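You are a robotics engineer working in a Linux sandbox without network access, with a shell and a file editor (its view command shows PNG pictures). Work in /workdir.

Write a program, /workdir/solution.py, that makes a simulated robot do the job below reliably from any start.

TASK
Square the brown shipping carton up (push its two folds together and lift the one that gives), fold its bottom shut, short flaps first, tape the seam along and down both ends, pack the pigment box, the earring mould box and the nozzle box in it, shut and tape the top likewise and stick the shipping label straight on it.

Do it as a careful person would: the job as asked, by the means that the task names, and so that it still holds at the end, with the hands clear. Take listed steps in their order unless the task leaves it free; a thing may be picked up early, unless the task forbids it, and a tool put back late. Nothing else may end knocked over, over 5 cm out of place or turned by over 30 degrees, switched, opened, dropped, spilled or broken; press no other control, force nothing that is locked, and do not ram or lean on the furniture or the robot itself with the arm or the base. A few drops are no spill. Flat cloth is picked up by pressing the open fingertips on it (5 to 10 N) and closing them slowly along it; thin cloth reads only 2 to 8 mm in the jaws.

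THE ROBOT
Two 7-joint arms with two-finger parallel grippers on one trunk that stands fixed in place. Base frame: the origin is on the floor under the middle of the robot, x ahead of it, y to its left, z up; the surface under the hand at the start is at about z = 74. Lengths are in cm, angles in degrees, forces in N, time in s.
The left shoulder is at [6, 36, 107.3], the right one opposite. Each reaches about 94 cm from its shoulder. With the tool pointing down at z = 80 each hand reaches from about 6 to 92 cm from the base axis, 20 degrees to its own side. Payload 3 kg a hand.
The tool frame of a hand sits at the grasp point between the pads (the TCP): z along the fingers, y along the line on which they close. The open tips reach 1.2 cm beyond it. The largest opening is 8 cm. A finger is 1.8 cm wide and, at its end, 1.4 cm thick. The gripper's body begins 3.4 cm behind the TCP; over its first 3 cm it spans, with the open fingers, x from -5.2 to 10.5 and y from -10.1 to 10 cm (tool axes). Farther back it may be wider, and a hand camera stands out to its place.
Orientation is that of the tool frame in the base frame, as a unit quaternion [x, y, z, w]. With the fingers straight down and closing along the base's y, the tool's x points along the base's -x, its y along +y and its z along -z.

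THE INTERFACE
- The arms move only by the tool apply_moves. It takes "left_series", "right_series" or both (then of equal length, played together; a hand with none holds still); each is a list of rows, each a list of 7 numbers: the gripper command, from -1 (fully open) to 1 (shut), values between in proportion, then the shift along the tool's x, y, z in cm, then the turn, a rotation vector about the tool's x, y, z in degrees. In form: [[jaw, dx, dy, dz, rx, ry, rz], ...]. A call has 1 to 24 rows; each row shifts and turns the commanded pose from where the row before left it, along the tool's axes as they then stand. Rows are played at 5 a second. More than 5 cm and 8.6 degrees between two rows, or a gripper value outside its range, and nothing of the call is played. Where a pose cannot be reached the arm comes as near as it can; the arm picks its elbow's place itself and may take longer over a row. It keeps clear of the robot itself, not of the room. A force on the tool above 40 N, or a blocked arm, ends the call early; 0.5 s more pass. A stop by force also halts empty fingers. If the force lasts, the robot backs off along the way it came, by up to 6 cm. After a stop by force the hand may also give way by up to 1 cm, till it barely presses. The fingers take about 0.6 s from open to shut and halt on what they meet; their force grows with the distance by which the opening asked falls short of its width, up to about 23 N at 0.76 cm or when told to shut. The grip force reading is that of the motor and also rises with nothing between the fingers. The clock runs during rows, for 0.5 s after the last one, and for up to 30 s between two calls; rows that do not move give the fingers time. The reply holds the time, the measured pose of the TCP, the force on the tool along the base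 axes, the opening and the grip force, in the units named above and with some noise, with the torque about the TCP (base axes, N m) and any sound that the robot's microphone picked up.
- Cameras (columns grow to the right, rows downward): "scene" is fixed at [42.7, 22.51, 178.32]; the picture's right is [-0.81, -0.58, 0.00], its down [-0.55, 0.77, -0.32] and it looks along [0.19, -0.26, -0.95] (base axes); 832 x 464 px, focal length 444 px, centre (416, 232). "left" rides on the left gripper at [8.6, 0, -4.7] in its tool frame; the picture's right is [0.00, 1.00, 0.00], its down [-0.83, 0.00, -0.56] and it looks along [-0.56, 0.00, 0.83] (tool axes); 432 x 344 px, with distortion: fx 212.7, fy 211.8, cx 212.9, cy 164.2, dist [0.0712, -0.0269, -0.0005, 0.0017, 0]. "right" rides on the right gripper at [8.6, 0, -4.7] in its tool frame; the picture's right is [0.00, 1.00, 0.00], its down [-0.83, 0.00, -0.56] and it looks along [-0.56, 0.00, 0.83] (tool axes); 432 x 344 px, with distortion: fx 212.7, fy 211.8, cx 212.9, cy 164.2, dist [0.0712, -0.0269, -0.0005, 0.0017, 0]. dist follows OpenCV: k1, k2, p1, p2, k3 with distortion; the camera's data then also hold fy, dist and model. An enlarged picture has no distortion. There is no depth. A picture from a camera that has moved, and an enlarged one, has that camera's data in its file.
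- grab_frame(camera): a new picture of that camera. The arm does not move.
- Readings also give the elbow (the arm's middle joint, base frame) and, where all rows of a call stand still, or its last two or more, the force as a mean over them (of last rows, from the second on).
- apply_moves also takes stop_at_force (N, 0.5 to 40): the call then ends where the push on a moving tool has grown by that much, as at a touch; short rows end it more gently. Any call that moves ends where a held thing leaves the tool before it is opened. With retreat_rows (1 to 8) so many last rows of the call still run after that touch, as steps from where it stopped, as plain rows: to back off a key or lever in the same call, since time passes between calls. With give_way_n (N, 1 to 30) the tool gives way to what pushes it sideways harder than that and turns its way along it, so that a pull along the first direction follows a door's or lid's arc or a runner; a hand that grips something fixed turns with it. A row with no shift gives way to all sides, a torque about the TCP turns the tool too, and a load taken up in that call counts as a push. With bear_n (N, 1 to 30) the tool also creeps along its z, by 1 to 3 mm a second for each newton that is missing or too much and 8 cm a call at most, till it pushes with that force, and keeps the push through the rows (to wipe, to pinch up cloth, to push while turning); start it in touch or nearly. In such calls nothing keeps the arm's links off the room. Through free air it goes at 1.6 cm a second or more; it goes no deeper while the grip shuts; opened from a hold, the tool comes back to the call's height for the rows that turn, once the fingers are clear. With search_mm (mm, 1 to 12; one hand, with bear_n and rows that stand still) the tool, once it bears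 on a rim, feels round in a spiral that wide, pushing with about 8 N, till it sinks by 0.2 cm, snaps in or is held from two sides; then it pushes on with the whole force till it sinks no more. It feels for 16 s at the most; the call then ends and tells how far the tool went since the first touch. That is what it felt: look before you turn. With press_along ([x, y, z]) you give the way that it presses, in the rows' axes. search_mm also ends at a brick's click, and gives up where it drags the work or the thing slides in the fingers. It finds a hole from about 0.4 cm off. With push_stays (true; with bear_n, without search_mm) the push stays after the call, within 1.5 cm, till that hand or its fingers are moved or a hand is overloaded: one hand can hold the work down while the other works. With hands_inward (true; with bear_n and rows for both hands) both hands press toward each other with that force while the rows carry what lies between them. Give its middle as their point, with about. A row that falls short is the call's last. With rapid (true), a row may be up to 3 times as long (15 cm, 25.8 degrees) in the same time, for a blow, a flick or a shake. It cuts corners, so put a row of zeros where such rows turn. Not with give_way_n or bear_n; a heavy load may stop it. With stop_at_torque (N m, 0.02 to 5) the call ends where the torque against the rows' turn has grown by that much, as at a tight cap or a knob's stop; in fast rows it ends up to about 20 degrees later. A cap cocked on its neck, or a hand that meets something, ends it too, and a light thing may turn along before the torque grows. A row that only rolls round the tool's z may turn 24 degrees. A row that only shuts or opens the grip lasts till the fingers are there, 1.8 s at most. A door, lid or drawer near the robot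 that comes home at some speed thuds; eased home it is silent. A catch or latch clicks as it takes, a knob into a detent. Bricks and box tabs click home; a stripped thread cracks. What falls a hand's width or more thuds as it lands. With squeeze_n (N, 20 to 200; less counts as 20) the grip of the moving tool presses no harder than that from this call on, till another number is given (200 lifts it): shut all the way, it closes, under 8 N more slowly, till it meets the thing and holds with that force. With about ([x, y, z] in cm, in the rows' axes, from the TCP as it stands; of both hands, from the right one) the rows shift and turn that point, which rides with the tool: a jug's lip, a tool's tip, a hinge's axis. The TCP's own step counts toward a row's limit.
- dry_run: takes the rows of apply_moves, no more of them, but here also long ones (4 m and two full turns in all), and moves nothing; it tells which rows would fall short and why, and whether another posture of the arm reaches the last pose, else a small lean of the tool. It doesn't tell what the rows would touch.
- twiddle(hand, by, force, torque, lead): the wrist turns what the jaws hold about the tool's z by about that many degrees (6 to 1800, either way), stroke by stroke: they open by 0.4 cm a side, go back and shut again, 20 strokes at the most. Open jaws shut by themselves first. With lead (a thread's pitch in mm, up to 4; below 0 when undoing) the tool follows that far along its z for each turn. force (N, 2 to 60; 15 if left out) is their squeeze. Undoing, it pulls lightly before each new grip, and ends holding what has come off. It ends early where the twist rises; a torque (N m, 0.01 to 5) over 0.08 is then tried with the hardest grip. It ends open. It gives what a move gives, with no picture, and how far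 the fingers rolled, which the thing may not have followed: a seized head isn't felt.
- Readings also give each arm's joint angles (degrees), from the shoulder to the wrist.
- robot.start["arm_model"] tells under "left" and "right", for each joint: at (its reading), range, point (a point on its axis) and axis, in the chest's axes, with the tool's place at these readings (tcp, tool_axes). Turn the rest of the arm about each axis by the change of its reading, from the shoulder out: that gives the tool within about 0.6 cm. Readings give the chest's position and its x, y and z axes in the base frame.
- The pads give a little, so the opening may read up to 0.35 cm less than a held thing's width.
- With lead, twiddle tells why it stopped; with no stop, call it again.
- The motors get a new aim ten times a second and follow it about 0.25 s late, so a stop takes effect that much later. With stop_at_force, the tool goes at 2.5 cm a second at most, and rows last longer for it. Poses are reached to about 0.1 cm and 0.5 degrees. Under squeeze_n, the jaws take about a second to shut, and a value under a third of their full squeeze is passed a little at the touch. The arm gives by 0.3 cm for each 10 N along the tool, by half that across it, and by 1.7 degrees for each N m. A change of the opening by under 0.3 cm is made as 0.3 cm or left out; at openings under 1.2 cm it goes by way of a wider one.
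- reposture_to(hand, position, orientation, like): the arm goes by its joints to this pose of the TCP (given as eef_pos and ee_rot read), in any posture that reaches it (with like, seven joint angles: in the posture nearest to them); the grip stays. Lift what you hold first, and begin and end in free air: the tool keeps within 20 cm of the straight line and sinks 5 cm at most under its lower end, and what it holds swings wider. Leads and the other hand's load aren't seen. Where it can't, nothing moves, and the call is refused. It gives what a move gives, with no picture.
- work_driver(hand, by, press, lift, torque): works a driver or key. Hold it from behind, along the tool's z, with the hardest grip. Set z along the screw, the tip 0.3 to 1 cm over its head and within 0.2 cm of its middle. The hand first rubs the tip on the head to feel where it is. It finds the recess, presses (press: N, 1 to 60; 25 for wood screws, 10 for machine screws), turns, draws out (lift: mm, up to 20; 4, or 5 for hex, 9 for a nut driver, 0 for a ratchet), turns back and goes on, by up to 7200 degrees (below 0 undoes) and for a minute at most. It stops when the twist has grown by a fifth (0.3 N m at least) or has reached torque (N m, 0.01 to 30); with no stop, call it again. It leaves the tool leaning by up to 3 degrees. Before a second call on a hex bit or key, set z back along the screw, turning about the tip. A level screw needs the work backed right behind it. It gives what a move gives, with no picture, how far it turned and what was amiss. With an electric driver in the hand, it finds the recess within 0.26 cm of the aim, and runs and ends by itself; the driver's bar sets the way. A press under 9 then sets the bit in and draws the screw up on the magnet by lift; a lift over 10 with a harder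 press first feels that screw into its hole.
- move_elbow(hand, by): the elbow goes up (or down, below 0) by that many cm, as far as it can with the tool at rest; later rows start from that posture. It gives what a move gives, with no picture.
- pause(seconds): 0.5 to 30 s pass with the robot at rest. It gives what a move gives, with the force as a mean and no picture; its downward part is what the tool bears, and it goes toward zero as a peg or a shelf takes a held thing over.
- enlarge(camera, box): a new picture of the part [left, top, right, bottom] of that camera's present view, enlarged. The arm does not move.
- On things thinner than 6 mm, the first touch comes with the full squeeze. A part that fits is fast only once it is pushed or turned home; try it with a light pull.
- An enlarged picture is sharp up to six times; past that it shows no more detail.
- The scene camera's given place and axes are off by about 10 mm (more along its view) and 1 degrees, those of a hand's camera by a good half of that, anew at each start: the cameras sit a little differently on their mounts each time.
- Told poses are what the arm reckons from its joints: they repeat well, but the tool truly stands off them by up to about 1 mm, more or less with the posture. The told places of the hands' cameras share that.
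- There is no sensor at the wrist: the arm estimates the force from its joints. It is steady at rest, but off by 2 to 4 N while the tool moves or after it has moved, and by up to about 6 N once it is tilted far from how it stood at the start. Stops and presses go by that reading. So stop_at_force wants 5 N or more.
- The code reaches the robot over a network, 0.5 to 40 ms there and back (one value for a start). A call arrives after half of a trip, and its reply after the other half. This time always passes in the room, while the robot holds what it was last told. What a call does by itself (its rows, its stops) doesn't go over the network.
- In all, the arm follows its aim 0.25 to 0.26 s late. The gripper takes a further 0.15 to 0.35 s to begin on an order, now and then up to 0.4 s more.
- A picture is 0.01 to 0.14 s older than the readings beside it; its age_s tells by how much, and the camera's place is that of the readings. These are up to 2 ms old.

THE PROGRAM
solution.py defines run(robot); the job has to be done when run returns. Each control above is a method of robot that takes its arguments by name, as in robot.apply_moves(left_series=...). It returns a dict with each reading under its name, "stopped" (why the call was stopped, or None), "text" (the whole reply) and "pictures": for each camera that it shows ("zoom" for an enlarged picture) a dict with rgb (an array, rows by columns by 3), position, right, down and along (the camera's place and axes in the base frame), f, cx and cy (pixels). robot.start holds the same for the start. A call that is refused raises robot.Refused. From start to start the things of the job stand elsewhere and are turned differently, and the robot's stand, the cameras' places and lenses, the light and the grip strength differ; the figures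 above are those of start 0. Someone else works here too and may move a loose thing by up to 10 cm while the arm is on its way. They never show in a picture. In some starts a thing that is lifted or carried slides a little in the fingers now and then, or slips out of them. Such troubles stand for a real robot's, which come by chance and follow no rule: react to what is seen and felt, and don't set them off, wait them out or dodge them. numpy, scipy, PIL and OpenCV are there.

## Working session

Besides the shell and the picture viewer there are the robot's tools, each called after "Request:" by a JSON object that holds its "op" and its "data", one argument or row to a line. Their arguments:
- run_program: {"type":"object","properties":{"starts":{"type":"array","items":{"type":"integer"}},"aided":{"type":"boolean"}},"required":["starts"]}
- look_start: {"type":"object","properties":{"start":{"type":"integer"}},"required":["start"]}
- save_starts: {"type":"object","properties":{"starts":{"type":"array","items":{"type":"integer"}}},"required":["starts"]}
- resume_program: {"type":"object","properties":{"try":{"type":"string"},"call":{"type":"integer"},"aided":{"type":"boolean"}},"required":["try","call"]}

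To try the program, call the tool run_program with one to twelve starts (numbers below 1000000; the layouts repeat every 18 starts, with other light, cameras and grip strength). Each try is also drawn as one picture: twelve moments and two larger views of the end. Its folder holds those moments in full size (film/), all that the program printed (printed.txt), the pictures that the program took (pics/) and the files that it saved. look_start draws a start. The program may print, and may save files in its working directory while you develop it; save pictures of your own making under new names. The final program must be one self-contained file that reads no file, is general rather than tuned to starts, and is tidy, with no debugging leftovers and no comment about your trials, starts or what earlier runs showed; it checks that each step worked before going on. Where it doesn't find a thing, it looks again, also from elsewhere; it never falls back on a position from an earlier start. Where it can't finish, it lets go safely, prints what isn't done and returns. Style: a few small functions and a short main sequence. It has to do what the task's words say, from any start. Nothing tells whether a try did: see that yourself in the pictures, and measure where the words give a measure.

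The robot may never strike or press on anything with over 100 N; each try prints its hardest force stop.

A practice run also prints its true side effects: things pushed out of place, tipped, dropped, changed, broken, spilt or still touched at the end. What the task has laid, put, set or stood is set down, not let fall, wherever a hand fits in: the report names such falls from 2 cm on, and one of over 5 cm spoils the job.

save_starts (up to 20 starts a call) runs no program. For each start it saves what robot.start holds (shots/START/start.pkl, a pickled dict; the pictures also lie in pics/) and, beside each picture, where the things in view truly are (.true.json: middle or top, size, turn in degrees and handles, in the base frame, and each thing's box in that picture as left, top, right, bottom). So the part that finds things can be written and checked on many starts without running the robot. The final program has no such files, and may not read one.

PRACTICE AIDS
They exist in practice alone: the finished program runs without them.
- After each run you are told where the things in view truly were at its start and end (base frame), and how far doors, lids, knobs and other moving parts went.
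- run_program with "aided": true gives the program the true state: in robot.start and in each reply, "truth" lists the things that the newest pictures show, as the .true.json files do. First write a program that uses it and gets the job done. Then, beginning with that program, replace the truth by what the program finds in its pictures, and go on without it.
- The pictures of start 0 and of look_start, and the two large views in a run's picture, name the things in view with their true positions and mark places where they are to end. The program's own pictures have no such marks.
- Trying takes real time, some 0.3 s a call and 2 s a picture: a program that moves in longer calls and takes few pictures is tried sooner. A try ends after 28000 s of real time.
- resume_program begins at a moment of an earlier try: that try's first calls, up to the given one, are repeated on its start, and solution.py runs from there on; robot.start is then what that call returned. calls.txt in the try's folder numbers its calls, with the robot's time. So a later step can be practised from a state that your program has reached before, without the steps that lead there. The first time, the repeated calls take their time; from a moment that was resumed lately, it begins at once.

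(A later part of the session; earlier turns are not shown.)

```bash
cd /workdir; cat src/70_pack.py src/90_main.py
```

```text
# ---------------------------------------------------------------------- packing and labelling

def grasps(box):
    """Ways (hand, pose) to take the box by the top of its sides, the upright ones first, with the fingers off the table."""
    _, width, height = np.ptp(box.parts()[0], axis=0)
    for lean, hand, side in itertools.product((0, 8, 14, 20, 30), HANDS[::-1], (box.axes[0], -box.axes[0])):
        axes = turned(lean * unit(np.cross(Z, SHOULDER[hand] - box.at))) @ leaning(side)
        tips = height - 0.65 - width / 2 * abs(axes[2, 1])
        if tips - (width / 2 + 2.4) * abs(axes[2, 1]) > 0.35:
            yield hand, touching(box.at + tips * Z, axes, width + 2)


def drags(box):
    """Ways (hand, pose) to put the fingertips on top of a box that is too far off to be gripped."""
    for hand in HANDS:
        axes = leaning(heading(bearing(box.at - SHOULDER[hand])), -35)
        yield hand, touching(box.at + (box.parts()[0][:, 2].max() - 0.3) * Z, axes, 1, TIP_EDGE)


def plan_reach(bench, box, ways, spots=()):
    """Where the carton should stand (here or on one of the spots) for a hand to get at the box, and the best way."""
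    carton, things, options = bench.carton, bench.obstacles(), []
    for spot in sorted([carton.at, *spots], key=lambda spot: np.linalg.norm(spot - carton.at)):
        place = np.r_[spot[:2], min(carton.place[2], bearing(spot - SHOULDER['right']) + 12), carton.place[3:]]
        cloud = bench.obstacles(*carton.solids(place), but=box)
        free = things.query(np.linspace(carton.at, spot, 5)[1:] + 2 * Z)[0].min() - 12 if any(spot - carton.at) else np.inf
        for hand, pose in ways(box):
            reach = min(spare_reach(arm, Pose(spot + ahead * carton.axes[0] + 15 * Z, leaning(X), 4))
                        for arm, ahead in ((hand, 5), ('right', -11))) - 1
            options.append((min(free, reach, access(cloud, hand, pose)), place[:3], hand, pose))
    return choose(options, lambda option: option[0], 0.7)[1:]


def reach_for(bench, box, ways):
    """Move the carton aside if need be and bring a hand to the box in one of these ways; gives the way taken."""
    arms = bench.arms
    spots = [bench.first_middle + [dx, dy, 0] for dx in (-3, 1) for dy in range(-20, 21, 5)]
    bring(bench, plan_reach(bench, box, ways, spots)[0])
    hand, planned = plan_reach(bench, box, ways)[1:]
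    bench.park(*set(HANDS) - {hand})
    arms.travel(**{hand: above(hand, planned, 11)})
    bench.confirm(box, hand)
    pose = min((pose for _, pose in ways(box)), key=lambda pose: np.linalg.norm(pose.axes - planned.axes))
    arms.move(**{hand: [above(hand, pose, 8), shifted(pose, 2 * Z)]})
    arms.move(0.7, 1, **{hand: pose})
    return hand, pose


def take_box(bench, box):
    """Grip the box; gives the hand, and how far the box hangs below its TCP."""
    bench.look(box, 'scene')
    if max(itertools.starmap(spare_reach, grasps(box))) < 0.3:
        hand, pose = reach_for(bench, box, drags)
        pull = 5.5 * heading(bearing(SHOULDER[hand] - box.at))
        bench.arms.move(0.7, **{hand: [shifted(pose, pull), shifted(pose, pull + 2 * Z)]})
        box.place[:2] += pull[:2]
        bench.find(box)
    hand, grasp = reach_for(bench, box, grasps)
    require(bench.arms.grip(hand, 0, squeeze_n=20) > 2, f'the {box.name} is not in the fingers')
    return hand, np.max((box.solids()[0] - grasp.at) @ grasp.axes[:, 2])


def lower_into(bench, hand, end, height):
    """Set the held box down at one end of the carton, with the TCP at that height or as low as the hand gets."""
    arms, carton = bench.arms, bench.carton

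    def inside(ahead, up, gap=0):
        return Pose(carton.at + end * ahead * carton.axes[0] + up * Z, leaning(-end * carton.axes[0]), gap)
    arms.travel(**{hand: inside(2.5, 30)})
    bench.look(carton, *CAMERAS)
    width = arms.pose(hand).gap
    require(width > 2, 'the box has slipped out')
    arms.move(3, **{hand: [inside(2.5, 26), inside(2.5, 11)]})
    arms.move(0.7, 2, **{hand: [inside(4.7, 9.5), inside(4.7, max(DEEPEST, height))]})
    arms.grip(hand, width + 1.2)
    arms.move(2, 1, **{hand: [inside(2.5, up, width + 1.2) for up in (10, 24)]})


def seen_inside(bench, box, camera):
    floor = bench.carton.at + np.mgrid[-9:10, -6:7, 4:5].T @ bench.carton.axes
    return np.nansum(bench.view(camera, box).shows(box.colour, floor)) > 8


def pack(bench, name, end, floor):
    """Put the box at the near (-1) or far (1) end of the carton, on something that high."""
    box = next(box for box in bench.boxes if box.name == name)
    bench.park(*HANDS)
    if not seen_inside(bench, box, 'scene'):
        hand, hang = take_box(bench, box)
        lower_into(bench, hand, end, floor + hang)
        require(seen_inside(bench, box, hand), f'the {name} is not seen in the carton')
    bench.watch(far=0, near=0)
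    bench.boxes.remove(box)


def label_hand(tip, toward, pitch, gap, swing, roll=0):
    """The jaws on both faces of a label that points that way and down, with the wrist swung aside."""
    axes = frame(cos(pitch) * toward - sin(pitch) * Z, np.cross(Z, toward))
    return touching(tip - 0.6 * abs(sin(swing)) * axes[:, 2], axes @ turned(swing * Y) @ turned(roll * Z), gap)


def bend_left_wrist(arms, poses):
    """Go to one of these poses in free air with the wrist bent sideways, so that the tool can lie flat."""
    for pose in poses:
        with contextlib.suppress(arms.robot.Refused):
            return arms.reposture('left', pose, [15, 10, 15, 120, -65 * np.sign(left_bend(pose)), 50, -20])
    raise Trouble('the left wrist does not get into place')


def label_spot(carton, way, ahead, up):
    """A point over the left flap, from the middle of the label, which is laid away from the robot (1) or toward it."""
    return rim(carton) + np.array([way * (ahead - 2.5), 3.5, CARD / 2 + up]) @ carton.axes


def push_out(bench):
    """Push the shut carton away from the robot if the arms would be cramped in labelling it."""
    arms, carton = bench.arms, bench.carton
    by = 54 - np.linalg.norm((carton.at - SHOULDER['right'])[:2])

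    def behind(ahead, up):
        return touching(rim(carton) + (ahead - LONG / 2 - CARD) * carton.axes[0] + up * Z, leaning(carton.axes[0]), 8, TIP + 0.9 * X)
    if by > 5:
        arms.travel(left=behind(-2, 10))
        bench.confirm(carton, *CAMERAS)
        arms.move(1.5, left=[behind(-2, -2.5), behind(by, -2.5), behind(by - 2, 3)])
        carton.place[:2] += by * carton.axes[0, :2]
        bench.watch()


def take_label(bench):
    """Pinch the end that overhangs the feeder and peel the label off, in a grip in which it can be laid, too."""
    arms, carton, label, cloud = bench.arms, bench.carton, bench.label, bench.obstacles(but=bench.label)
    push_out(bench)
    bench.find(label, 15)

    def at(ahead, up, gap, *grip):
        return label_hand(label.at + (ahead - 3.4) * label.axes[0] + (7.5 + up) * Z, label.axes[0], 50, gap, *grip)

    def room(option):
        way, swing = option
        taking, laying = at(0, 0, 3, swing), label_hand(label_spot(carton, way, -3, 2), way * carton.axes[0], 50, 0, swing)
        distance = np.linalg.norm(wrist_of(taking) - SHOULDER['left'])
        return min(distance - 32, (abs(left_bend(taking)) - 35) / 5, margin(cloud, left=[taking, laying]) - 1)
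    way, swing = choose([(1, 0), (1, -15), (1, 15), (1, -30), (1, 30), (-1, 55)], room)
    grip = swing, 0 if left_bend(at(0, 0, 3, swing)) > 0 else 180
    turn_to(bench, min(carton.place[2], 18, 25 - way * swing))
    bench.park(*HANDS)
    bend_left_wrist(arms, [at(ahead, up, 3.2, *grip) for ahead in (10, 15, 5) for up in (25, 20)])
    arms.move(hold=1, left=at(1, 12, 3.2, *grip))
    require(bench.look(label, 'left', within=3), 'the label is not seen on the feeder')
    arms.move(2, left=[at(-2, 4, 3.2, *grip), at(-2, 0.4, 3.2, *grip)])
    arms.move(0.6, 2, left=[at(0.3, 0.2, 3.2, *grip), at(0.6, 1.2, 2, *grip)])
    arms.grip('left', 0, squeeze_n=200)
    arms.move(0.5, left=[at(0.3, 3, 0, *grip), at(1, 6, 0, *grip), at(3, 14, 0, *grip)])
    arms.move(left=at(4, 18, 0, *grip))
    arms.reposture('left', bench.parked('left')._replace(gap=0), UPRIGHT)
    require(not bench.look(label, 'scene', within=1), 'the label stayed on the feeder')
    bench.label_grip, bench.waiting_gap['left'] = (way, grip), 0


def presser(carton, way, ahead, up, back=0):
    """A fingertip of the right hand over the label."""
    axes = leaning(heading(carton.place[2] - 90 + 55 * way), 28)
    return touching(label_spot(carton, way, ahead, up), axes, 8, TIP + [0.9, 4.7 * way, back])


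def lay_label(bench):
    """Lay the label along the left flap; the right hand holds it down while the left lets go."""
    arms, carton, (way, grip) = bench.arms, bench.carton, bench.label_grip

    def giver(ahead, up, pitch, gap=0):
        return label_hand(label_spot(carton, way, ahead, up), way * carton.axes[0], pitch, gap, *grip)
    bench.watch()
    arms.move(right=viewpoint(rim(carton), -carton.axes[1], 45, 40))
    bend_left_wrist(arms, [giver(-1.6, 22, pitch) for pitch in (35, 50, 42, 58)])
    arms.move(hold=1, left=giver(-1.6, 8, 35))
    bench.confirm(carton, 'right', 'scene')
    arms.move(0.6, 2, left=[giver(-1.6, 5.7, 35), giver(-2.4, 4.2, 40), giver(-2.9, 2.7, 45), giver(-3.2, 1.7, 50)])
    arms.move(right=[shifted(presser(carton, way, 4, 0, back), -aside * carton.axes[1]) for back, aside in ((12, 10), (6, 0), (2, 0))])
    arms.move(0.5, 2, right=presser(carton, way, 4, -0.6))
    arms.grip('left', 1.3)
    bench.waiting_gap['left'] = 8
    arms.move(0.5, left=[giver(-5, 2.1, 50, 1.3), giver(-8, 4.2, 50, 1.3)])
    arms.move(left=[shifted(giver(-8, up, 50, 1.3), aside * carton.axes[1]) for aside, up in ((14, 7), (20, 16))])


def stick_label(bench):
    """Lay the label, unless it lies already, and dab it down from end to end."""
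    arms, carton, (way, _) = bench.arms, bench.carton, bench.label_grip
    if bench.waiting_gap['left']:
        arms.travel(right=presser(carton, way, 4, 5))
    else:
        lay_label(bench)
    arms.move(0.6, right=[presser(carton, way, ahead, up) for ahead in np.linspace(4, -4, 7) for up in (0.8, -0.5, -0.5, 0.8)])


def check_label(bench):
    carton, (way, _) = bench.carton, bench.label_grip
    bench.watch()
    label = Thing('label', 'white', cuboid(*LABEL, 10.55, 10.45), [*label_spot(carton, way, 0, 0)[:2], carton.place[2]])
    require(bench.look(label, *CAMERAS, within=4), 'the label is not seen on the carton')
    require(abs(label.place[2] - carton.place[2]) < 6, 'the label is not straight')


# ----------------------------------------------------------------------------------- the job

def put_down(arms):
    """Lower what a hand holds until it rests on something, and open the fingers."""
    for hand, pose in arms.aim.items():
        if arms.holds(hand) and arms.grip(hand, 0) > 1.2:
            with contextlib.suppress(Trouble):
                arms.move(1, stop_at_force=8, **{hand: shifted(pose, (TABLE + 2 - pose.at[2]) * Z)})
            arms.grip(hand, arms.pose(hand).gap + 1.5)


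def back_off(arms):
    arms.move(1, **{hand: shifted(pose, -2 * pose.axes[:, 2]) for hand, pose in arms.aim.items()})


def let_go(bench):
    bench.arms.settle(*HANDS)
    for action, arguments in ((put_down, [bench.arms]), (back_off, [bench.arms]), (bench.park, HANDS)):
        try:
            action(*arguments)
        except Exception as trouble:
            print('While letting go:', trouble)


def attempt(bench, title, step, *arguments):
    for number in range(TRIES):
        try:
            if number and step is not survey:
                bench.watch()
            step(bench, *arguments)
            return True
        except Exception as trouble:
            print(f'Trying to {title}: {trouble}')
            let_go(bench)
    return False


def shutting(end):
    return [(f'open the long {end} flaps out', spread_long_flaps)] * (end == 'bottom') + [
        (f'fold the far {end} flap', fold_short_flap, 'far'), (f'fold the near {end} flap', fold_short_flap, 'near'),
        (f'fold the long {end} flaps', fold_long_flaps), (f'tape the {end}', tape_seam),
        ('put the tape gun back', put_gun_back)]


STEPS = [('find the things', survey), ('square the carton up', square_up), ('stand it up', stand_on_top_flaps),
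         ('turn it lengthwise', bring_to_work_place), *shutting('bottom'), ('turn it over', turn_over),
         ('open the long top flaps out', spread_long_flaps), ('pack the pigment box', pack, 'pigment box', -1, 0.8),
         ('pack the earring mould box', pack, 'earring mould box', 1, 0.8), ('pack the nozzle box', pack, 'nozzle box', -1, 4.3),
         ('bring the carton back', bring_to_work_place), *shutting('top'),
         ('take the label', take_label), ('stick the label on', stick_label), ('see it sit straight', check_label)]


def run(robot):
    bench = Bench(robot)
    undone = list(itertools.dropwhile(lambda step: attempt(bench, *step), STEPS))
    bench.waiting_gap['left'] = 8
    let_go(bench)
    print('Not done: ' + ', '.join(step[0] for step in undone) if undone else 'Done.')
```

```bash
cd /workdir; cat src/30_vision.py src/40_bench.py
```

```text
# ------------------------------------------------------------------------------------ vision

HUES = {'card': (32, 11, 0.24), 'yellow': (48, 11, 0.4), 'teal': (185, 28, 0.3),   # hue, its range, least saturation
        'red': (4, 14, 0.42), 'red or amber': (17, 27, 0.55)}


def grey_of(pixels, guess):
    """The colour of the lighter grey things, such as the table."""
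    for evenness in (0.8, 0.85):
        grey = pixels[(pixels / guess).min(1) > evenness * (pixels / guess).max(1)]
        guess = np.percentile(grey, 75, axis=0) if len(grey) > 500 else guess
    return guess


class View:
    """A picture without distortion or colour cast, its camera, and the part that the robot hides."""

    def __init__(self, picture, error, white, spheres):
        self.raw = np.array(picture['position']), np.column_stack([picture[key] for key in ('right', 'down', 'along')])
        self.focal = np.array([picture['f'], picture.get('fy', picture['f'])])
        self.middle = np.array([picture['cx'], picture['cy']])
        self.error, self.tints = error, {}
        lens = np.array([[self.focal[0], 0, self.middle[0]], [0, self.focal[1], self.middle[1]], [0, 0, 1]])
        image = np.dstack([picture['rgb'] / 255, np.ones(picture['rgb'].shape[:2])]).astype(np.float32)
        image = cv2.undistort(image, lens, np.array(picture.get('dist', np.zeros(5)), float))
        rgb, self.known = image[..., :3], image[..., 3] > 0.99
        rows, columns = np.indices(self.known.shape)
        rays = np.dstack([(columns - self.middle[0]) / self.focal[0], (rows - self.middle[1]) / self.focal[1], rows * 0 + 1])
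        rays /= np.linalg.norm(rays, axis=2, keepdims=True)
        for centre, radius in zip(self.local(spheres[0]), spheres[1] + 0.4):
            if np.linalg.norm(centre) > radius + 3:
                self.known &= rays @ centre < np.sqrt(centre @ centre - radius ** 2)
        self.white = grey_of(rgb[self.known & (rgb.min(2) > 0.25) & (rgb.max(2) < 0.98)], white)
        self.rgb = (rgb / self.white).astype(np.float32)

    def eye(self, error=None):
        """The camera's place and axes, given the error of its mount (a shift and a turn)."""
        error = self.error if error is None else error
        return self.raw[0] + self.raw[1] @ error[:3], self.raw[1] @ turned(error[3:])

    def local(self, points, error=None):
        place, axes = self.eye(error)
        return (points - place) @ axes

    def project(self, points, error=None):
        local = self.local(points, error)
        return local[..., :2] / np.maximum(local[..., 2:], 1) * self.focal + self.middle

    def hide(self, solids, above):
        """Leave out what the parts of these solids over that height cover."""
        covered = np.zeros(self.known.shape, np.uint8)
        for solid in solids:
            if solid[:, 2].max() > above:
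                cv2.fillConvexPoly(covered, cv2.convexHull(np.int32(self.project(np.maximum(solid, [-np.inf, -np.inf, above])))), 1)
        self.known &= cv2.dilate(covered, np.ones((5, 5))) == 0

    def sample(self, colour, pixels):
        """How far each of these pixels has the colour (one of the hues, or white), or NaN where that can't be seen."""
        if colour not in self.tints:
            hue, saturation, value = np.moveaxis(cv2.cvtColor(self.rgb, cv2.COLOR_RGB2HSV), 2, 0)
            if colour in HUES:
                middle, span, least = HUES[colour]
                tint = np.clip((saturation * value / (value + 0.05) - least) / 0.16 + 0.5, 0, 1)
                tint *= np.clip((span - abs((hue - middle + 180) % 360 - 180)) / 5, 0, 1)
            else:
                tint = 3 * cv2.morphologyEx(value * np.clip(3 - saturation / 0.12, 0, 1), cv2.MORPH_CLOSE, np.ones((9, 9)))
            self.tints[colour] = np.where(self.known, tint, np.nan).astype(np.float32)
        return cv2.remap(self.tints[colour], pixels.astype(np.float32), None, cv2.INTER_LINEAR,
                         borderMode=cv2.BORDER_CONSTANT, borderValue=np.nan)

    def shows(self, colour, points):
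        return self.sample(colour, self.project(points.reshape(1, -1, 3)))


class Thing:
    """A model made of convex parts. Its place is x, y and yaw, followed by the angles of its joints.

    The other ways in which it may come to lie are given as a colour and a model each. The rest are parts
    of another colour, which only count as obstacles.
    """

    def __init__(self, name, colour, parts, place=(58, 0, 0), other_ways=(), rest=()):
        self.name, self.colour, self.parts, self.place, self.rest = name, colour, parts, np.array(place, float), rest
        self.ways = [(colour, parts), *other_ways] if other_ways else []

    @property
    def at(self):
        return np.array([*self.place[:2], TABLE])

    @property
    def axes(self):
        return turned(self.place[2] * Z).T

    def solids(self, place=None):
        x, y, yaw, *joints = self.place if place is None else place
        axes = turned(yaw * Z).T
        return [part @ axes + [x, y, TABLE] for part in self.parts(*joints)]

    def bulk(self):
        return self.solids() + [self.at + part @ self.axes for part in self.rest]


def outline(shapes):
    """Points on the outline of a union of convex shapes, as weights of their corners, and the normals there."""
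    corners, hulls, weights, normals, first = np.vstack(shapes), [], [], [], 0
    for shape in shapes:
        hull = first + cv2.convexHull(shape.astype(np.float32), returnPoints=False)[:, 0]
        first += len(shape)
        sides = corners[np.roll(hull, -1)] - corners[hull]
        outward = np.array([unit(side[::-1] * [1, -1]) for side in sides])
        hulls.append((outward, np.sum(outward * corners[hull], 1)))
        for a, b, side, normal in zip(hull, np.roll(hull, -1), sides, outward):
            count = min(int(np.linalg.norm(side) / 4 + 0.5), 60)
            parts = np.zeros((count, len(corners)))
            parts[:, b] = (np.arange(count) + 0.5) / max(count, 1)
            parts[:, a] = 1 - parts[:, b]
            weights.append(parts)
            normals.append(np.tile(normal, (count, 1)))
    weights, normals = np.vstack(weights), np.vstack(normals)
    beyond = [weights @ corners + away * normals for away in (0.5, 3)]
    free = np.all([np.max(points @ outward.T - limits, 1) > 0 for outward, limits in hulls for points in beyond], 0)
    return weights[free], normals[free]


def edge_offsets(view, colour, points, normals, reach):
    """How far along each normal the colour ends (NaN where it doesn't), and which points can be seen at all."""
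    steps = np.arange(-reach - 2, reach + 3)
    profile = view.sample(colour, points[:, None] + steps[:, None] * normals[:, None])
    drop = np.nan_to_num(profile[:, :-4] + profile[:, 1:-3] - profile[:, 3:-1] - profile[:, 4:]) / 2
    best = np.argmax(np.where(drop > 0.5, drop - 0.4 * abs(steps[2:-2]) / reach, -1), 1)
    around = np.take_along_axis(profile, best[:, None] + np.arange(5), 1)
    level = (around - around[:, 4:]) / np.maximum(around[:, :1] - around[:, 4:], 0.3)
    offsets = steps[best] + np.clip(level, 0, 1).sum(1) - 0.5
    found = np.take_along_axis(drop, best[:, None], 1)[:, 0] > 0.5
    return np.where(found, offsets, np.nan), np.isfinite(profile[:, reach:reach + 5]).all(1)


def fit(views, colour, shapes, start, spread):
    """Adjust parameters until shapes(parameters, view) has the outline seen; gives them and the part that fits."""
    values, spread = np.array(start, float), np.array(spread, float)
    for reach in (18, 14, 10, 7, 4, 3, 3):
        slopes, misses = [np.zeros((0, len(values)))], [np.zeros(0)]
        for view in views:
            drawn = shapes(values, view)
            corners, (weights, normals) = np.vstack(drawn), outline(drawn)
            if len(weights):
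                offsets, visible = edge_offsets(view, colour, weights @ corners, normals, reach)
                moves = [np.vstack(shapes(values + nudge, view)) - corners for nudge in np.diag(spread / 100)]
                slopes.append(100 * np.transpose([np.sum(weights @ move * normals, 1) for move in moves])[visible])
                misses.append(offsets[visible])
        slopes, misses = np.vstack(slopes), np.concatenate(misses)
        quality = np.sum(abs(misses) < 1.5) / max(len(misses), 25)
        slopes, misses = slopes[np.isfinite(misses)], misses[np.isfinite(misses)]
        change = np.zeros(len(values))
        for scale in np.geomspace(reach, max(0.8, reach / 5), 6):
            weighted = slopes.T / (1 + ((misses - slopes @ change) / scale) ** 2) ** 2
            change = np.linalg.solve(weighted @ slopes + 4 * np.eye(len(values)),
                                     weighted @ misses - 4 * (values - start) / spread)
        values = values + change * spread
    return values, quality


def search(thing, views, guess, within, turns):
    """Places near the guess where the thing's outline frames its colour, the best first."""
    cell, level = 0.5, np.mean(np.vstack(thing.solids())[:, 2])
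    half = int((within + 30) / cell)
    steps = cell * np.stack(np.meshgrid(*[np.arange(-half, half + 1)] * 2), -1)
    plane = np.dstack([steps + guess[:2], np.full(steps.shape[:2], level)])
    seen = [np.nan_to_num(view.sample(thing.colour, view.project(plane)), nan=0.2) for view in views]
    pictured = np.any([np.all(abs(view.project(plane) - view.middle) < view.middle - 20, 2) for view in views], 0)
    allowed = pictured & (np.linalg.norm(steps, axis=2) <= within) & (plane[..., 0] > TRUNK)
    places, scores = guess + np.outer(turns, np.eye(len(guess))[2]), np.zeros((len(turns), *allowed.shape))
    for (place, score), (view, image) in itertools.product(zip(places, scores), zip(views, seen)):
        eye, inside = view.eye()[0], np.zeros((141, 141), np.uint8)
        for solid in thing.solids(place):
            shadow = eye + (solid - eye) * (eye[2] - level) / np.maximum(eye[2] - solid[:, 2:], 1)
            cv2.fillConvexPoly(inside, cv2.convexHull(np.int32((shadow[:, :2] - guess[:2]) / cell + 70.5)), 1)
        ring = cv2.dilate(inside, np.ones((9, 9))) - inside
        score += allowed * cv2.filter2D(image, -1, inside / inside.sum() - ring / max(ring.sum(), 1))
    while scores.max() > 0:
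        turn, row, column = np.unravel_index(scores.argmax(), scores.shape)
        yield np.r_[guess[:2] + steps[row, column], places[turn, 2:]]
        scores *= np.linalg.norm(steps - steps[row, column], axis=2) > 10


def best_fit(thing, views, expected=None, within=13, turns=range(-42, 43, 7)):
    """The thing's place, near where it was or is expected, and the part of its outline that fits there."""
    def shapes(place, view):
        return [view.project(solid) for solid in thing.solids(place)]

    def fit_from(start):
        return fit(views, thing.colour, shapes, start, [3, 3, 10] + [15] * (len(start) - 3))

    def candidates(start, first, last):
        for rough in itertools.islice(search(thing, views, start, within, turns), first, last):
            yield next(search(thing, views, rough, 4, (-4, 0, 4)), rough)
    starts = [thing.place] if expected is None else [expected, thing.place]
    starts += [found for start in starts for found in candidates(start, 0, 1)]
    place, quality = max(map(fit_from, starts), key=lambda pair: pair[1])
    other_flaps = (np.r_[place[:flap], angle, place[flap + 1:]] for flap in range(4, len(place)) for angle in (-55, 0, 55))
    others = itertools.chain(candidates(thing.place, 1, 1 + within // 15), other_flaps)
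    while quality < 0.75 and (start := next(others, None)) is not None:
        other = fit_from(start)
        place, quality = other if other[1] > quality + 0.03 else (place, quality)
    return place, quality


def locate(thing, views, **limits):
    """Measure the thing anew, which may have come to lie another way; tells whether it was found."""
    before = thing.colour, thing.parts
    fits = {before: best_fit(thing, views, **limits)}
    if fits[before][1] < 0.7:
        fits.update({way: best_fit(Thing('', *way, thing.place), views, **limits) for way in thing.ways})
    best = max(fits, key=lambda way: fits[way][1] + 0.1 * (way == before))
    if fits[best][1] > 0.5:
        (thing.colour, thing.parts), thing.place = best, fits[best][0]
    return fits[best][1] > 0.5


def mount_errors(carton, views):
    """The error of each camera's mount, from views (camera: list) of the flat carton."""
    first = {view: 3 + 6 * number for number, camera in enumerate(views) for view in views[camera]}

    def shapes(values, view):
        return [view.project(solid, values[first[view]:][:6]) for solid in carton.solids([*values[:3], *carton.place[3:]])]
    values, quality = fit(first, 'card', shapes, np.r_[carton.place[:3], np.zeros(18)], [3, 3, 5] + [1] * 12 + [2] * 6)
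    require(quality > 0.85, 'the views of the flat carton disagree')
    carton.place[:3] = values[:3]
    return dict(zip(views, values[3:].reshape(3, 6)))


# -------------------------------------------------------------------------------- the things

def tube(skew, flaps, other_end):
    """The carton's panels about its middle. Flaps (right, far, left, near) stand at 0 and are shut at 90."""
    ends = np.array([[-1, -1], [1, -1], [1, 1], [-1, 1]]) @ np.array([LONG / 2 * X, SHORT / 2 * heading(skew)])
    panels = []
    for start, end, flap, half in zip(ends, np.roll(ends, -1, 0), flaps, [HALF_WALL, HALF_WALL - CARD] * 2):
        width, along = np.linalg.norm(end - start), unit(end - start)
        out = np.cross(along, Z)
        panels.append(block((0, 0, -half), (width, CARD, half), start, (along, out, Z)))
        for up, angle in ((Z, flap), (-Z, other_end)):
            axes = along, cos(angle) * up - sin(angle) * out, sin(angle) * up + cos(angle) * out
            panels.append(block((0.3, 0, -CARD / 2), (width - 0.3, FLAP, CARD / 2), start + CARD / 2 * out + half * up, axes))
    return panels


def lying_carton(skew):
    """About the middle of the wall that it lies on, with x toward the fold that lifts."""
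    middle = [SHORT / 2 * cos(skew), 0, CARD + SHORT / 2 * sin(skew)]
    return [panel @ np.array([X, Z, -Y]) + middle for panel in tube(skew, [0] * 4, 0)]


def carton_on_flaps(skew, *flaps):
    return [panel + (HALF_WALL + 7.05) * Z for panel in tube(skew, flaps, 0)]


def carton_on_bottom(skew, *flaps):
    return [panel + (HALF_WALL + CARD / 2) * Z for panel in tube(skew, flaps, 90)]


def gun_handle(front):
    section = [(y * wide, z * high) for wide, high in ((1.05, 1.05), (0.65, 1.45)) for y in (1, -1) for z in (1, -1)]
    return np.array([[x, HANDLE[1] + y, HANDLE[2] + z] for x in (-15.15, front) for y, z in section])


def tape_gun():
    """The red handle and hub of the gun, lying on its side with its nose along x."""
    return [gun_handle(-2.2), disc(3.7, 0.88, 3.65, 5.3, 5.5)]


def fallen_gun(roll, pitch, height):
    """The colour and model of the handle and the tape roll of a gun that has fallen over, about the handle's line."""
    reel, axes = disc(3.7, 0.88, 5.4, 0.5, 5.3), turned(pitch * Y) @ turned(roll * X)
    parts = [gun_handle(-4.3), reel[reel[:, 1] > 1.5]] if roll > 90 else [gun_handle(-2.2), reel]
    return 'red or amber', lambda: [(part - HANDLE * (Y + Z)) @ axes.T + height * Z for part in parts]


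UPSIDE_DOWN = fallen_gun(183, -4.5, 2.6)
ON_EDGE = [fallen_gun(90, -7, 2.85), fallen_gun(-90, -21, 6.5), fallen_gun(-90, 50, 10)]
GUN_HEAD = [disc(3.7, 0.9, 5.4, 0, 5.6), block((8, -6.4, 0), (15.4, -1, 5.8))]
FEEDER_TOP = [block((-0.8, side, 7.3), (9.25, 0, 7.5)) for side in (5.9, -5.9)]     # about the label, which overhangs it


def cuboid(length, width, top, bottom=0):
    return lambda: [block((-length / 2, -width / 2, bottom), (length / 2, width / 2, top))]



class Bench:
    """The arms, the things on the table and the ways to look at them."""

    def __init__(self, robot):
        self.robot, self.arms = robot, Arms(robot)
        self.errors, self.whites = {camera: np.zeros(6) for camera in CAMERAS}, {}
        self.gun = Thing('tape gun', 'red', tape_gun, other_ways=[UPSIDE_DOWN, *ON_EDGE], rest=GUN_HEAD)
        self.carton = Thing('carton', 'card', lying_carton, (58, 0, -90, FLAT))
        self.label = Thing('label', 'white', cuboid(*LABEL, 7.55, 7.45), (60, 25, 0), rest=FEEDER_TOP)
        self.boxes = [Thing(name, colour, cuboid(length, width, height), other_ways=[(colour, cuboid(length, height, width))])
                      for name, (colour, (length, width, height)) in BOXES.items()]
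        self.waiting_gap = {hand: 8 for hand in HANDS}
        self.first_middle = self.gun_home = self.label_grip = None

    def obstacles(self, *solids, but=None):
        """A point cloud of these solids and of the small things on the table."""
        things = [thing for thing in (self.gun, self.label, *self.boxes) if thing is not but]
        return point_cloud([*solids, *(solid for thing in things for solid in thing.bulk())])

    def view(self, camera, thing, arms=HANDS):
        """A new picture in which to look for the thing, without these arms or whatever else is before it."""
        reply = self.robot.grab_frame(camera=camera)
        hidden = [] if thing is self.gun else [([self.gun.solids()[1].mean(0)], [6.5])]
        covers = self.carton.solids() if thing in self.boxes else []
        for hand in arms:
            pose, elbow = self.arms.pose(hand), self.arms.readings[hand + '_elbow']
            centres, radii, _ = arm_spheres(hand, pose)
            hidden.append((centres[:-5], radii[:-5]))
            if self.arms.holds(hand):
                covers.append(block((-5, -2.6, 0), (5, 2.6, 4), pose.at, pose.axes.T))
            if camera != hand:
                hidden += [(np.linspace(elbow, end, 6), [8] * 6) for end in (centres[-5], SHOULDER[hand])]
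        view = View(reply['pictures'][camera], self.errors[camera], self.whites.get(camera, np.full(3, 0.7)),
                    [*map(np.concatenate, zip(*hidden))])
        self.whites.setdefault(camera, view.white)
        view.hide(covers, TABLE + 4.5)
        return view

    def look(self, thing, *cameras, **limits):
        return locate(thing, [self.view(camera, thing) for camera in cameras], **limits)

    def confirm(self, thing, *cameras):
        """Measure the thing once more from close by, before it is touched."""
        before = thing.place[:3].copy()
        if not self.look(thing, *cameras):
            self.find(thing)
            raise Trouble(f'the {thing.name} was out of sight')
        require(np.all(abs(thing.place[:3] - before) < [1.5, 1.5, 10]), f'the {thing.name} has moved')

    def parked(self, hand):
        return Pose(np.array([32, 52 * SIDE[hand], 108]), leaning(-X), self.waiting_gap[hand])

    def park(self, *hands):
        away = {hand: self.parked(hand) for hand in hands
                if np.linalg.norm(self.arms.pose(hand).at - self.parked(hand).at) > 3}
        if away:
            self.arms.retire(**away)

    def lookout(self, hand, target, turn=0):
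        """Go to the steepest view of the target within reach, turned that far from the shoulder's side."""
        side, cloud = bearing(SHOULDER[hand] - target), self.obstacles()
        options = [viewpoint(target, heading(side + part * turn), distance, slope)
                   for part, distance, slope in ((1, 37, 58), (1, 40, 51), (0.7, 43, 45), (0.5, 48, 38))]
        self.arms.travel(**{hand: choose(options, lambda pose: margin(cloud, **{hand: [pose]}), 2)})

    def find(self, thing, within=55):
        """Search the table for the thing, with one camera after the other."""
        self.park(*HANDS)
        turns = range(-176, 181, 8) if thing is self.gun else range(-88, 89, 8)
        for camera in ('scene', 'right', 'left'):
            if camera in HANDS:
                self.lookout(camera, thing.at, -50 * SIDE[camera])
            found = self.look(thing, camera, within=within, turns=turns)
            self.park(*HANDS)
            if found:
                return
        raise Trouble(f'the {thing.name} is not to be seen')

    def stand_back(self, *hands):
        """Take the hands to where they see the carton from its sides."""
        middle = self.carton.at + 10 * Z
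        sides = {hand: unit((46 - middle[0]) * X + 30 * SIDE[hand] * Y) for hand in hands}
        self.arms.retire(**{hand: viewpoint(middle, side, 47, 43)._replace(gap=self.waiting_gap[hand])
                            for hand, side in sides.items()})

    def watch(self, **flaps):
        """Measure the carton, whose flaps may now stand at these angles; gives the angles seen."""
        expected = self.carton.place.copy()
        expected[[FLAPS[name] for name in flaps]] = list(flaps.values())
        self.stand_back(*HANDS)
        if not self.look(self.carton, *CAMERAS, expected=expected):
            self.carton.place = expected
            self.find(self.carton, 25)
        return [self.carton.place[FLAPS[name]] for name in flaps]
```

```bash
cd /workdir; cat src/50_steps.py
```

```text
# ------------------------------------------------------------------------ setting the carton up

def survey(bench):
    """Find everything and calibrate the cameras on the flat carton."""
    carton, views = bench.carton, {}
    bench.find(bench.gun)
    bench.find(carton)
    carton.place[FLAPS['skew']] = FLAT
    for hand in HANDS:
        views[hand] = []
        for turn in (-65, -10, 40):
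            bench.lookout(hand, carton.at + SHORT / 2 * carton.axes[0], turn * SIDE[hand])
            views[hand].append(bench.view(hand, carton))
        bench.park(hand)
    carton.place = next(search(carton, views['left'] + views['right'], carton.place, 13, range(-42, 43, 3)))
    bench.errors = mount_errors(carton, {**views, 'scene': [bench.view('scene', carton)]})
    bench.first_middle = carton.at + SHORT / 2 * carton.axes[0]
    for thing in (bench.gun, bench.label, *bench.boxes):
        bench.find(thing)
    bench.gun_home = Thing('place of the gun', 'red', tape_gun, bench.gun.place)


def folds(carton, skew, shift, slack=0.0):
    """The left fingertips behind the fold that stays down and the right ones astride the fold that rises."""
    along, ahead, _ = carton.axes
    middle = carton.at + shift * np.clip((skew - 25) / 30, 0, 1) * along
    push = np.interp(skew, [8, 15, 30, 50], [0.7, 0.6, 0.3, 0.25]) - slack
    tilt = np.interp(skew, [15, 25, 52, 62], [6, 3, 3, 13])
    height = np.interp(skew, [15, 25], [0.19, 0.35]) + 1.8 * sin(tilt)

    def wall(level):
        return ((level - CARD) * cos(skew) - CARD) / sin(max(skew, 1))
    by_tip = push + np.interp(skew, [45, 55], [0, 1]) * wall(height)
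    by_body = wall(height + 5.9 * cos(tilt) + 4.3 * sin(tilt)) + 5.9 * sin(tilt) - 4.3 * cos(tilt) + 0.1 - slack
    left = middle + (min(by_tip, by_body) - LONG / 2) * along + height * Z
    rise = CARD + SHORT * sin(skew) + np.interp(skew, [15, 40, 62, 78, 100, 130], [0, 0.1, 0.1, -0.2, -0.15, 0.25])
    right = middle + (LONG / 2 + SHORT * cos(skew) - push) * along + rise * Z
    fork = turned(np.interp(skew, [60, 78], [15, 0]) * ahead) @ leaning(-ahead)
    return touching(left, leaning(-along, tilt), 5.5, TIP_EDGE), touching(right, fork, 3, TIP - 1.5 * Y)


def square_up(bench):
    """Push the folds together, lift the one that gives and bend it past square, so that it stays."""
    arms, carton, cloud = bench.arms, bench.carton, bench.obstacles()
    along, skew = carton.axes[0], carton.place[3] if carton.place[3] > 8 else FLAT

    def room(shift):
        taken = clamp(carton.at + shift * along + 9.5 * Z, along, LONG / 2 + 1.5, TIPPING[0])
        return margin(cloud, **both([taken] + [folds(carton, angle, shift) for angle in (50, 65, 100)]))
    shift = choose((12, 10, 8, 6, 4, 2, 0), room) if skew < 25 else 0
    arms.travel(**{hand: shifted(pose, 9 * Z) for hand, pose in zip(HANDS, folds(carton, skew, shift, 1.9))})
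    bench.confirm(carton, *CAMERAS)
    arms.move(2, **both([folds(carton, skew, shift, 1.9)]))
    arms.move(0.5, 1, **both(folds(carton, skew, shift, slack) for slack in (1.7, 0)))
    arms.move(0.4, 1, **both(folds(carton, angle, shift) for angle in (skew, 8, 15) if angle >= skew))
    arms.move(1.2, 1, **both(folds(carton, angle, shift) for angle in range(20, 101, 5) if angle >= skew))
    arms.move(3, left=[shifted(arms.aim['left'], up * Z - back * along) for back, up in ((4, 5), (7, 18))])
    arms.move(1.2, right=[folds(carton, angle, shift)[1] for angle in range(105, 136, 5)])
    arms.move(right=shifted(arms.aim['right'], -0.25 * Z))
    arms.wait(6)
    arms.move(1.5, right=[shifted(folds(carton, angle, shift)[1], Z * np.interp(angle, [90, 115, 130], [1.1, 0.3, 0.05]))
                          for angle in range(135, 89, -5)])
    carton.place[:2] += shift * along[:2]
    require(abs(bench.watch(skew=89)[0] - 90) < 7, 'the carton is not square')


def clamp(middle, across, half, roll):
    """Both hands' fingertips on opposite walls, rolled about the line between them."""
    way, lean = cos(roll) * np.cross(Z, across) - sin(roll) * Z, 14 * sin(roll)
    return [touching(middle - (half + 0.9 * abs(sin(lean))) * inward, frame(cos(lean) * inward + sin(lean) * way, way), 5.5)
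            for inward in (across, -across)]


def handy_turn(middle, across, half):
    """By how much the carton has to be turned before the left wrist can get into the clamp."""
    bend = left_bend(clamp(middle, across, half, 180)[0])
    return 0 if bend < -26 else -(bend + 38) / 1.5


def swivel(bench, side, half, height, turn):
    """Turn the carton between fingertips on two walls; side is the right one's bearing."""
    arms, carton = bench.arms, bench.carton

    def pair(part, slack, up=0):
        across = heading(carton.place[2] + side + part * turn)
        return [touching(carton.at + (half + slack) * out + (height + up) * Z, leaning(out, 25), 5.5, TIP_EDGE)
                for out in (-across, across)]
    if abs(turn) > 5:
        arms.travel(**dict(zip(HANDS, pair(0, 3, 10))))
        bench.confirm(carton, *CAMERAS)
        arms.move(**both([pair(0, 1.5)]))
        arms.move(0.7, 2, **both(pair(part, -0.15) for part in np.linspace(0, 1, 13)))
        arms.move(2, **both([pair(1, 1.5), pair(1, 3, 10)]))
        carton.place[2] += turn
        bench.watch()


def turn_to(bench, yaw):
    swivel(bench, -90, SHORT / 2 + CARD, rim(bench.carton)[2] - TABLE - 3, yaw - bench.carton.place[2])


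def face_each_other(bench, side, half, height, roll):
    """Bring the hands to both sides above the carton, in the posture in which they can roll."""
    swivel(bench, side, half, height, handy_turn(bench.carton.at, heading(bench.carton.place[2] + side), half))
    across = heading(bench.carton.place[2] + side)
    for hand, pose in zip(HANDS, clamp(bench.carton.at + 32 * Z, across, half + 5, roll)):
        bench.arms.reposture(hand, pose, [*CLAMPING[hand], roll - 240])
    bench.arms.move(**both([clamp(bench.carton.at + 22 * Z, across, half + 3, roll)]))
    bench.confirm(bench.carton, *CAMERAS)


def flip(bench, half, start, end, parts, place):
    """Clamp the carton, lift it, roll it and set it down as this model; start and end are (middle, across, roll)."""
    arms = bench.arms

    def at(part, slack=-0.45, height=None):
        middle, across, roll = (first + part * (last - first) for first, last in zip(start, end))
        middle = middle if height is None else np.array([*middle[:2], TABLE + height])
        return clamp(middle, unit(across), half + slack, roll)
    arms.move(**both([at(0, 1.5)]))
    arms.move(0.6, 2, **both([at(0)]))
    arms.move(2, **both(at(part, height=18) for part in np.linspace(0, 1, 31)))
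    bench.carton.parts, bench.carton.place = parts, np.array([*place, bench.carton.place[3], 0, 0, 0, 0])
    arms.move(2, **both([at(1, height=end[0][2] - TABLE + 1.5)]))
    arms.move(0.6, 2, **both([at(1)]))
    arms.move(0.4, **both([at(1, 0.5)]))
    arms.move(**both([at(1, 2), at(1, 5, 32)]))
    bench.watch()


def spots_near(bench, point):
    """Places on the table where the carton might stand, the nearest to the point first."""
    spots = [bench.first_middle + [dx, dy, 0] for dx in range(-3, 8) for dy in range(-16, 19, 2)]
    return sorted(spots, key=lambda spot: np.linalg.norm(spot[:2] - point[:2]))


def facing(spot):
    """How a carton on this spot has to be turned for the right arm to draw the gun along its seam."""
    arm = (spot - SHOULDER['right'])[:2]
    return min(45, bearing(arm) + 1.3 * max(0, 58 - np.linalg.norm(arm)))


def work_place(bench):
    """Where and how turned the carton is to stand: clear of the other things and handy for both arms."""
    def room(spot):
        far, left = heading(facing(spot)), heading(facing(spot) + 90)
        across = turned(handy_turn(spot, -left, SHORT / 2) * Z) @ -left
        pairs = [clamp(spot + 11.4 * Z, across, SHORT / 2 + 2, 90), clamp(spot + 6.2 * Z, across, SHORT / 2 + 2, 270),
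                 spreaders(spot + 17 * Z, heading(min(facing(spot), 18) + 90), 0, 10, 1)]
        return min(cloud.query(spot + 2 * Z)[0] - 13, margin(cloud, **both(pairs)),
                   margin(cloud, left=[touching(spot + 25 * Z - 5 * far, leaning(unit(left - far), 15), 7)]))
    cloud = bench.obstacles()
    spot = choose(spots_near(bench, [59, -16]), room, 1.5)
    return np.array([*spot[:2], min(facing(spot), 18)])


def stand_on_top_flaps(bench):
    carton, cloud, half, held = bench.carton, bench.obstacles(), LONG / 2 + CARD, np.array([2.14, 0, 12.05])

    def room(spot):
        pairs = (clamp(spot + held, -Y, half + slack, TIPPING[1]) for slack in (0, 2))
        return min(cloud.query(spot + 2 * Z)[0] - 12, margin(cloud, **both(pairs)))
    if carton.parts is lying_carton:
        goal = choose(spots_near(bench, work_place(bench)), room, 2.7)
        face_each_other(bench, 0, half, 10, TIPPING[0])
        middle = carton.at + 9.5 * (Z + cos(carton.place[3]) * carton.axes[0])
        flip(bench, half, (middle, carton.axes[0], TIPPING[0]), (goal + held, -Y, TIPPING[1]), carton_on_flaps, [*goal[:2], 90])


def rim(carton):
    """The middle between the hinges of the upper long flaps."""
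    return carton.at + (17.15 if carton.parts is carton_on_flaps else 10.28) * Z


def bring(bench, goal):
    """Take the carton by an upright flap and slide it to the goal (x, y, yaw)."""
    arms, carton = bench.arms, bench.carton
    sides, width, twist = ([-90], SHORT, 180) if carton.parts is carton_on_flaps else ([180, 0], LONG, 270)
    if np.all(abs(carton.place[:3] - goal) < [1.5, 1.5, 5]):
        return

    def pinch(side, part, gap, up=0.0):
        x, y, yaw = carton.place[:3] + part * (goal - carton.place[:3])
        point = np.array([x, y, rim(carton)[2] + 5.3 + up]) + (width + CARD) / 2 * heading(yaw + side)
        return Pose(point, leaning(heading(yaw + twist)), gap)
    flap = choose(sides, lambda side: min(spare_reach('right', pinch(side, part, 4)) for part in (0, 1)), 4)
    bench.park('left')
    arms.travel(right=pinch(flap, 0, 4, 8))
    bench.confirm(carton, *CAMERAS)
    arms.move(right=pinch(flap, 0, 4))
    arms.grip('right', 0, squeeze_n=20)
    arms.move(1.5, 2, right=[pinch(flap, part, 0, 0.3) for part in np.linspace(0, 1, 12)] + [pinch(flap, 1, 0)])
    arms.grip('right', 4)
    carton.place[:3] = goal
    bench.watch()
    require(np.all(abs(carton.place[:3] - goal) < [2, 2, 8]), 'the carton did not come along')


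def bring_to_work_place(bench):
    bring(bench, work_place(bench))


def turn_over(bench):
    carton, half = bench.carton, SHORT / 2 + CARD
    if carton.parts is carton_on_flaps:
        face_each_other(bench, -90, half, 13, 90)
        middle, across = carton.at, -carton.axes[1]
        flip(bench, half, (middle + 11.4 * Z, across, 90), (middle + 6.2 * Z, across, 270), carton_on_bottom, carton.place[:3])


# ------------------------------------------------------------------------------ folding flaps

def spreaders(top, left, angle, radius=5.2, back=0.0):
    """Both hands' fingertips on the inner faces of the long flaps, opened outward by the angle."""
    return [touching(top + (SHORT / 2 + radius * sin(angle) - back) * out + radius * cos(angle) * Z, leaning(out, 21), 0,
                     TIP + 0.9 * X) for out in (left, -left)]


def spread_long_flaps(bench):
    """Bend the long flaps outward, out of the way of the hands."""
    arms, carton = bench.arms, bench.carton
    arms.travel(**dict(zip(HANDS, spreaders(rim(carton), carton.axes[1], 0, 15, -3))))
    bench.confirm(carton, *CAMERAS)
    top, left = rim(carton), carton.axes[1]
    arms.move(3, **both(spreaders(top, left, 0, radius, 1.5) for radius in (10, 5.2)))
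    arms.move(1, **both(spreaders(top, left, angle) for angle in (*range(0, 91, 10), 95)))
    arms.wait(3)
    arms.move(2, **both(spreaders(top, left, angle, back=0.5) for angle in (75, 60, 45, 30, 15)))
    require(max(bench.watch(left=-53, right=-53)) < -35, 'the long flaps did not stay out')


def fold_short_flap(bench, name):
    """Draw the flap over by its free edge and crease it."""
    arms, carton = bench.arms, bench.carton

    def finger(inward, up):
        ahead = (LONG / 2 - inward) * (1 if name == 'far' else -1)
        return touching(rim(carton) + ahead * carton.axes[0] + (up - CARD) * Z, leaning(carton.axes[1]), 0)

    def on_edge(angle, up):
        return finger(7 * sin(angle) - CARD / 2 * cos(angle) - 0.3,
                      7 * cos(angle) + CARD / 2 * sin(angle) * (1 + sin(angle) ** 2) + up)
    arms.travel(right=on_edge(0, 6))
    bench.confirm(carton, *CAMERAS)
    start = carton.place[FLAPS[name]] if carton.place[FLAPS[name]] < -8 else 0
    angles = [*np.arange(start + 4, 28, 4), 30, 36, 42, 50, 60, 70, 80, 90]
    arms.move(right=on_edge(start, 0.8))
    arms.move(0.4, 1, right=on_edge(start, -0.15))
    arms.move(1.3, right=[on_edge(angle, np.interp(angle, [10, 60], [-0.2, 0])) for angle in angles] + [finger(6.3, -1.8)])
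    arms.wait(5)
    arms.move(2, right=[on_edge(90, 0.3), on_edge(75, 0.5), on_edge(60, 1)])
    arms.rise('right')
    across = finger(4.5, 1).at + np.outer(range(-5, 6), carton.axes[1])
    require(np.nanmean(bench.view('right', carton).shows('card', across)) > 0.85, f'the {name} short flap sprang back')
    carton.place[FLAPS[name]] = 64
    bench.watch()


def fold_long_flaps(bench):
    """Push the long flaps over the short ones, which the left hand holds down at first, and crease them."""
    arms, carton = bench.arms, bench.carton
    first = {hand: carton.place[FLAPS[hand]] - 7 for hand in HANDS}

    def pusher(hand, angle, off):
        out = SIDE[hand] * carton.axes[1]
        axes, normal = leaning(turned(-20 * (hand == 'left') * Z) @ out, 35), cos(angle) * out + sin(angle) * Z
        point = rim(carton) + SHORT / 2 * out + np.interp(angle, [-40, 40], [6, 4.3]) * (cos(angle) * Z - sin(angle) * out)
        return touching(point + (CARD + off + abs(normal @ axes) @ [0.9, 1.2, 0]) * normal, axes, 0)

    def way_in(hand):
        near, out = pusher(hand, first[hand], 1), 4 * SIDE[hand] * carton.axes[1]
        return [shifted(near, out + 14 * Z), shifted(near, out), near]

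    def push(hand):
        arms.move(1.4, **{hand: [pusher(hand, angle, -0.2) for angle in (*np.arange(first[hand], 70, 10), 75)]})
        arms.move(0.3, **{hand: pusher(hand, 90, -0.6)})

    def holder(up):
        return touching(rim(carton) + up * Z + 4.5 * carton.axes[1], leaning(carton.axes[1], 22), 8)
    arms.travel(left=holder(12), right=way_in('right')[0])
    bench.confirm(carton, *CAMERAS)
    arms.move(right=way_in('right')[1:])
    if carton.place[FLAPS['left']] < 10:
        arms.move(left=holder(5))
        arms.move(0.8, 2, left=holder(-0.8))
    push('right')
    arms.move(left=[holder(12), *way_in('left')])
    push('left')
    arms.wait(8)
    arms.move(2, **{hand: [pusher(hand, angle, 0.5) for angle in (80, 60, 40)] + [pusher(hand, 40, 8)] for hand in HANDS})
    carton.place[[FLAPS['far'], FLAPS['near']]] = 75
    require(min(bench.watch(left=50, right=50)) > 42, 'the long flaps sprang back')
```

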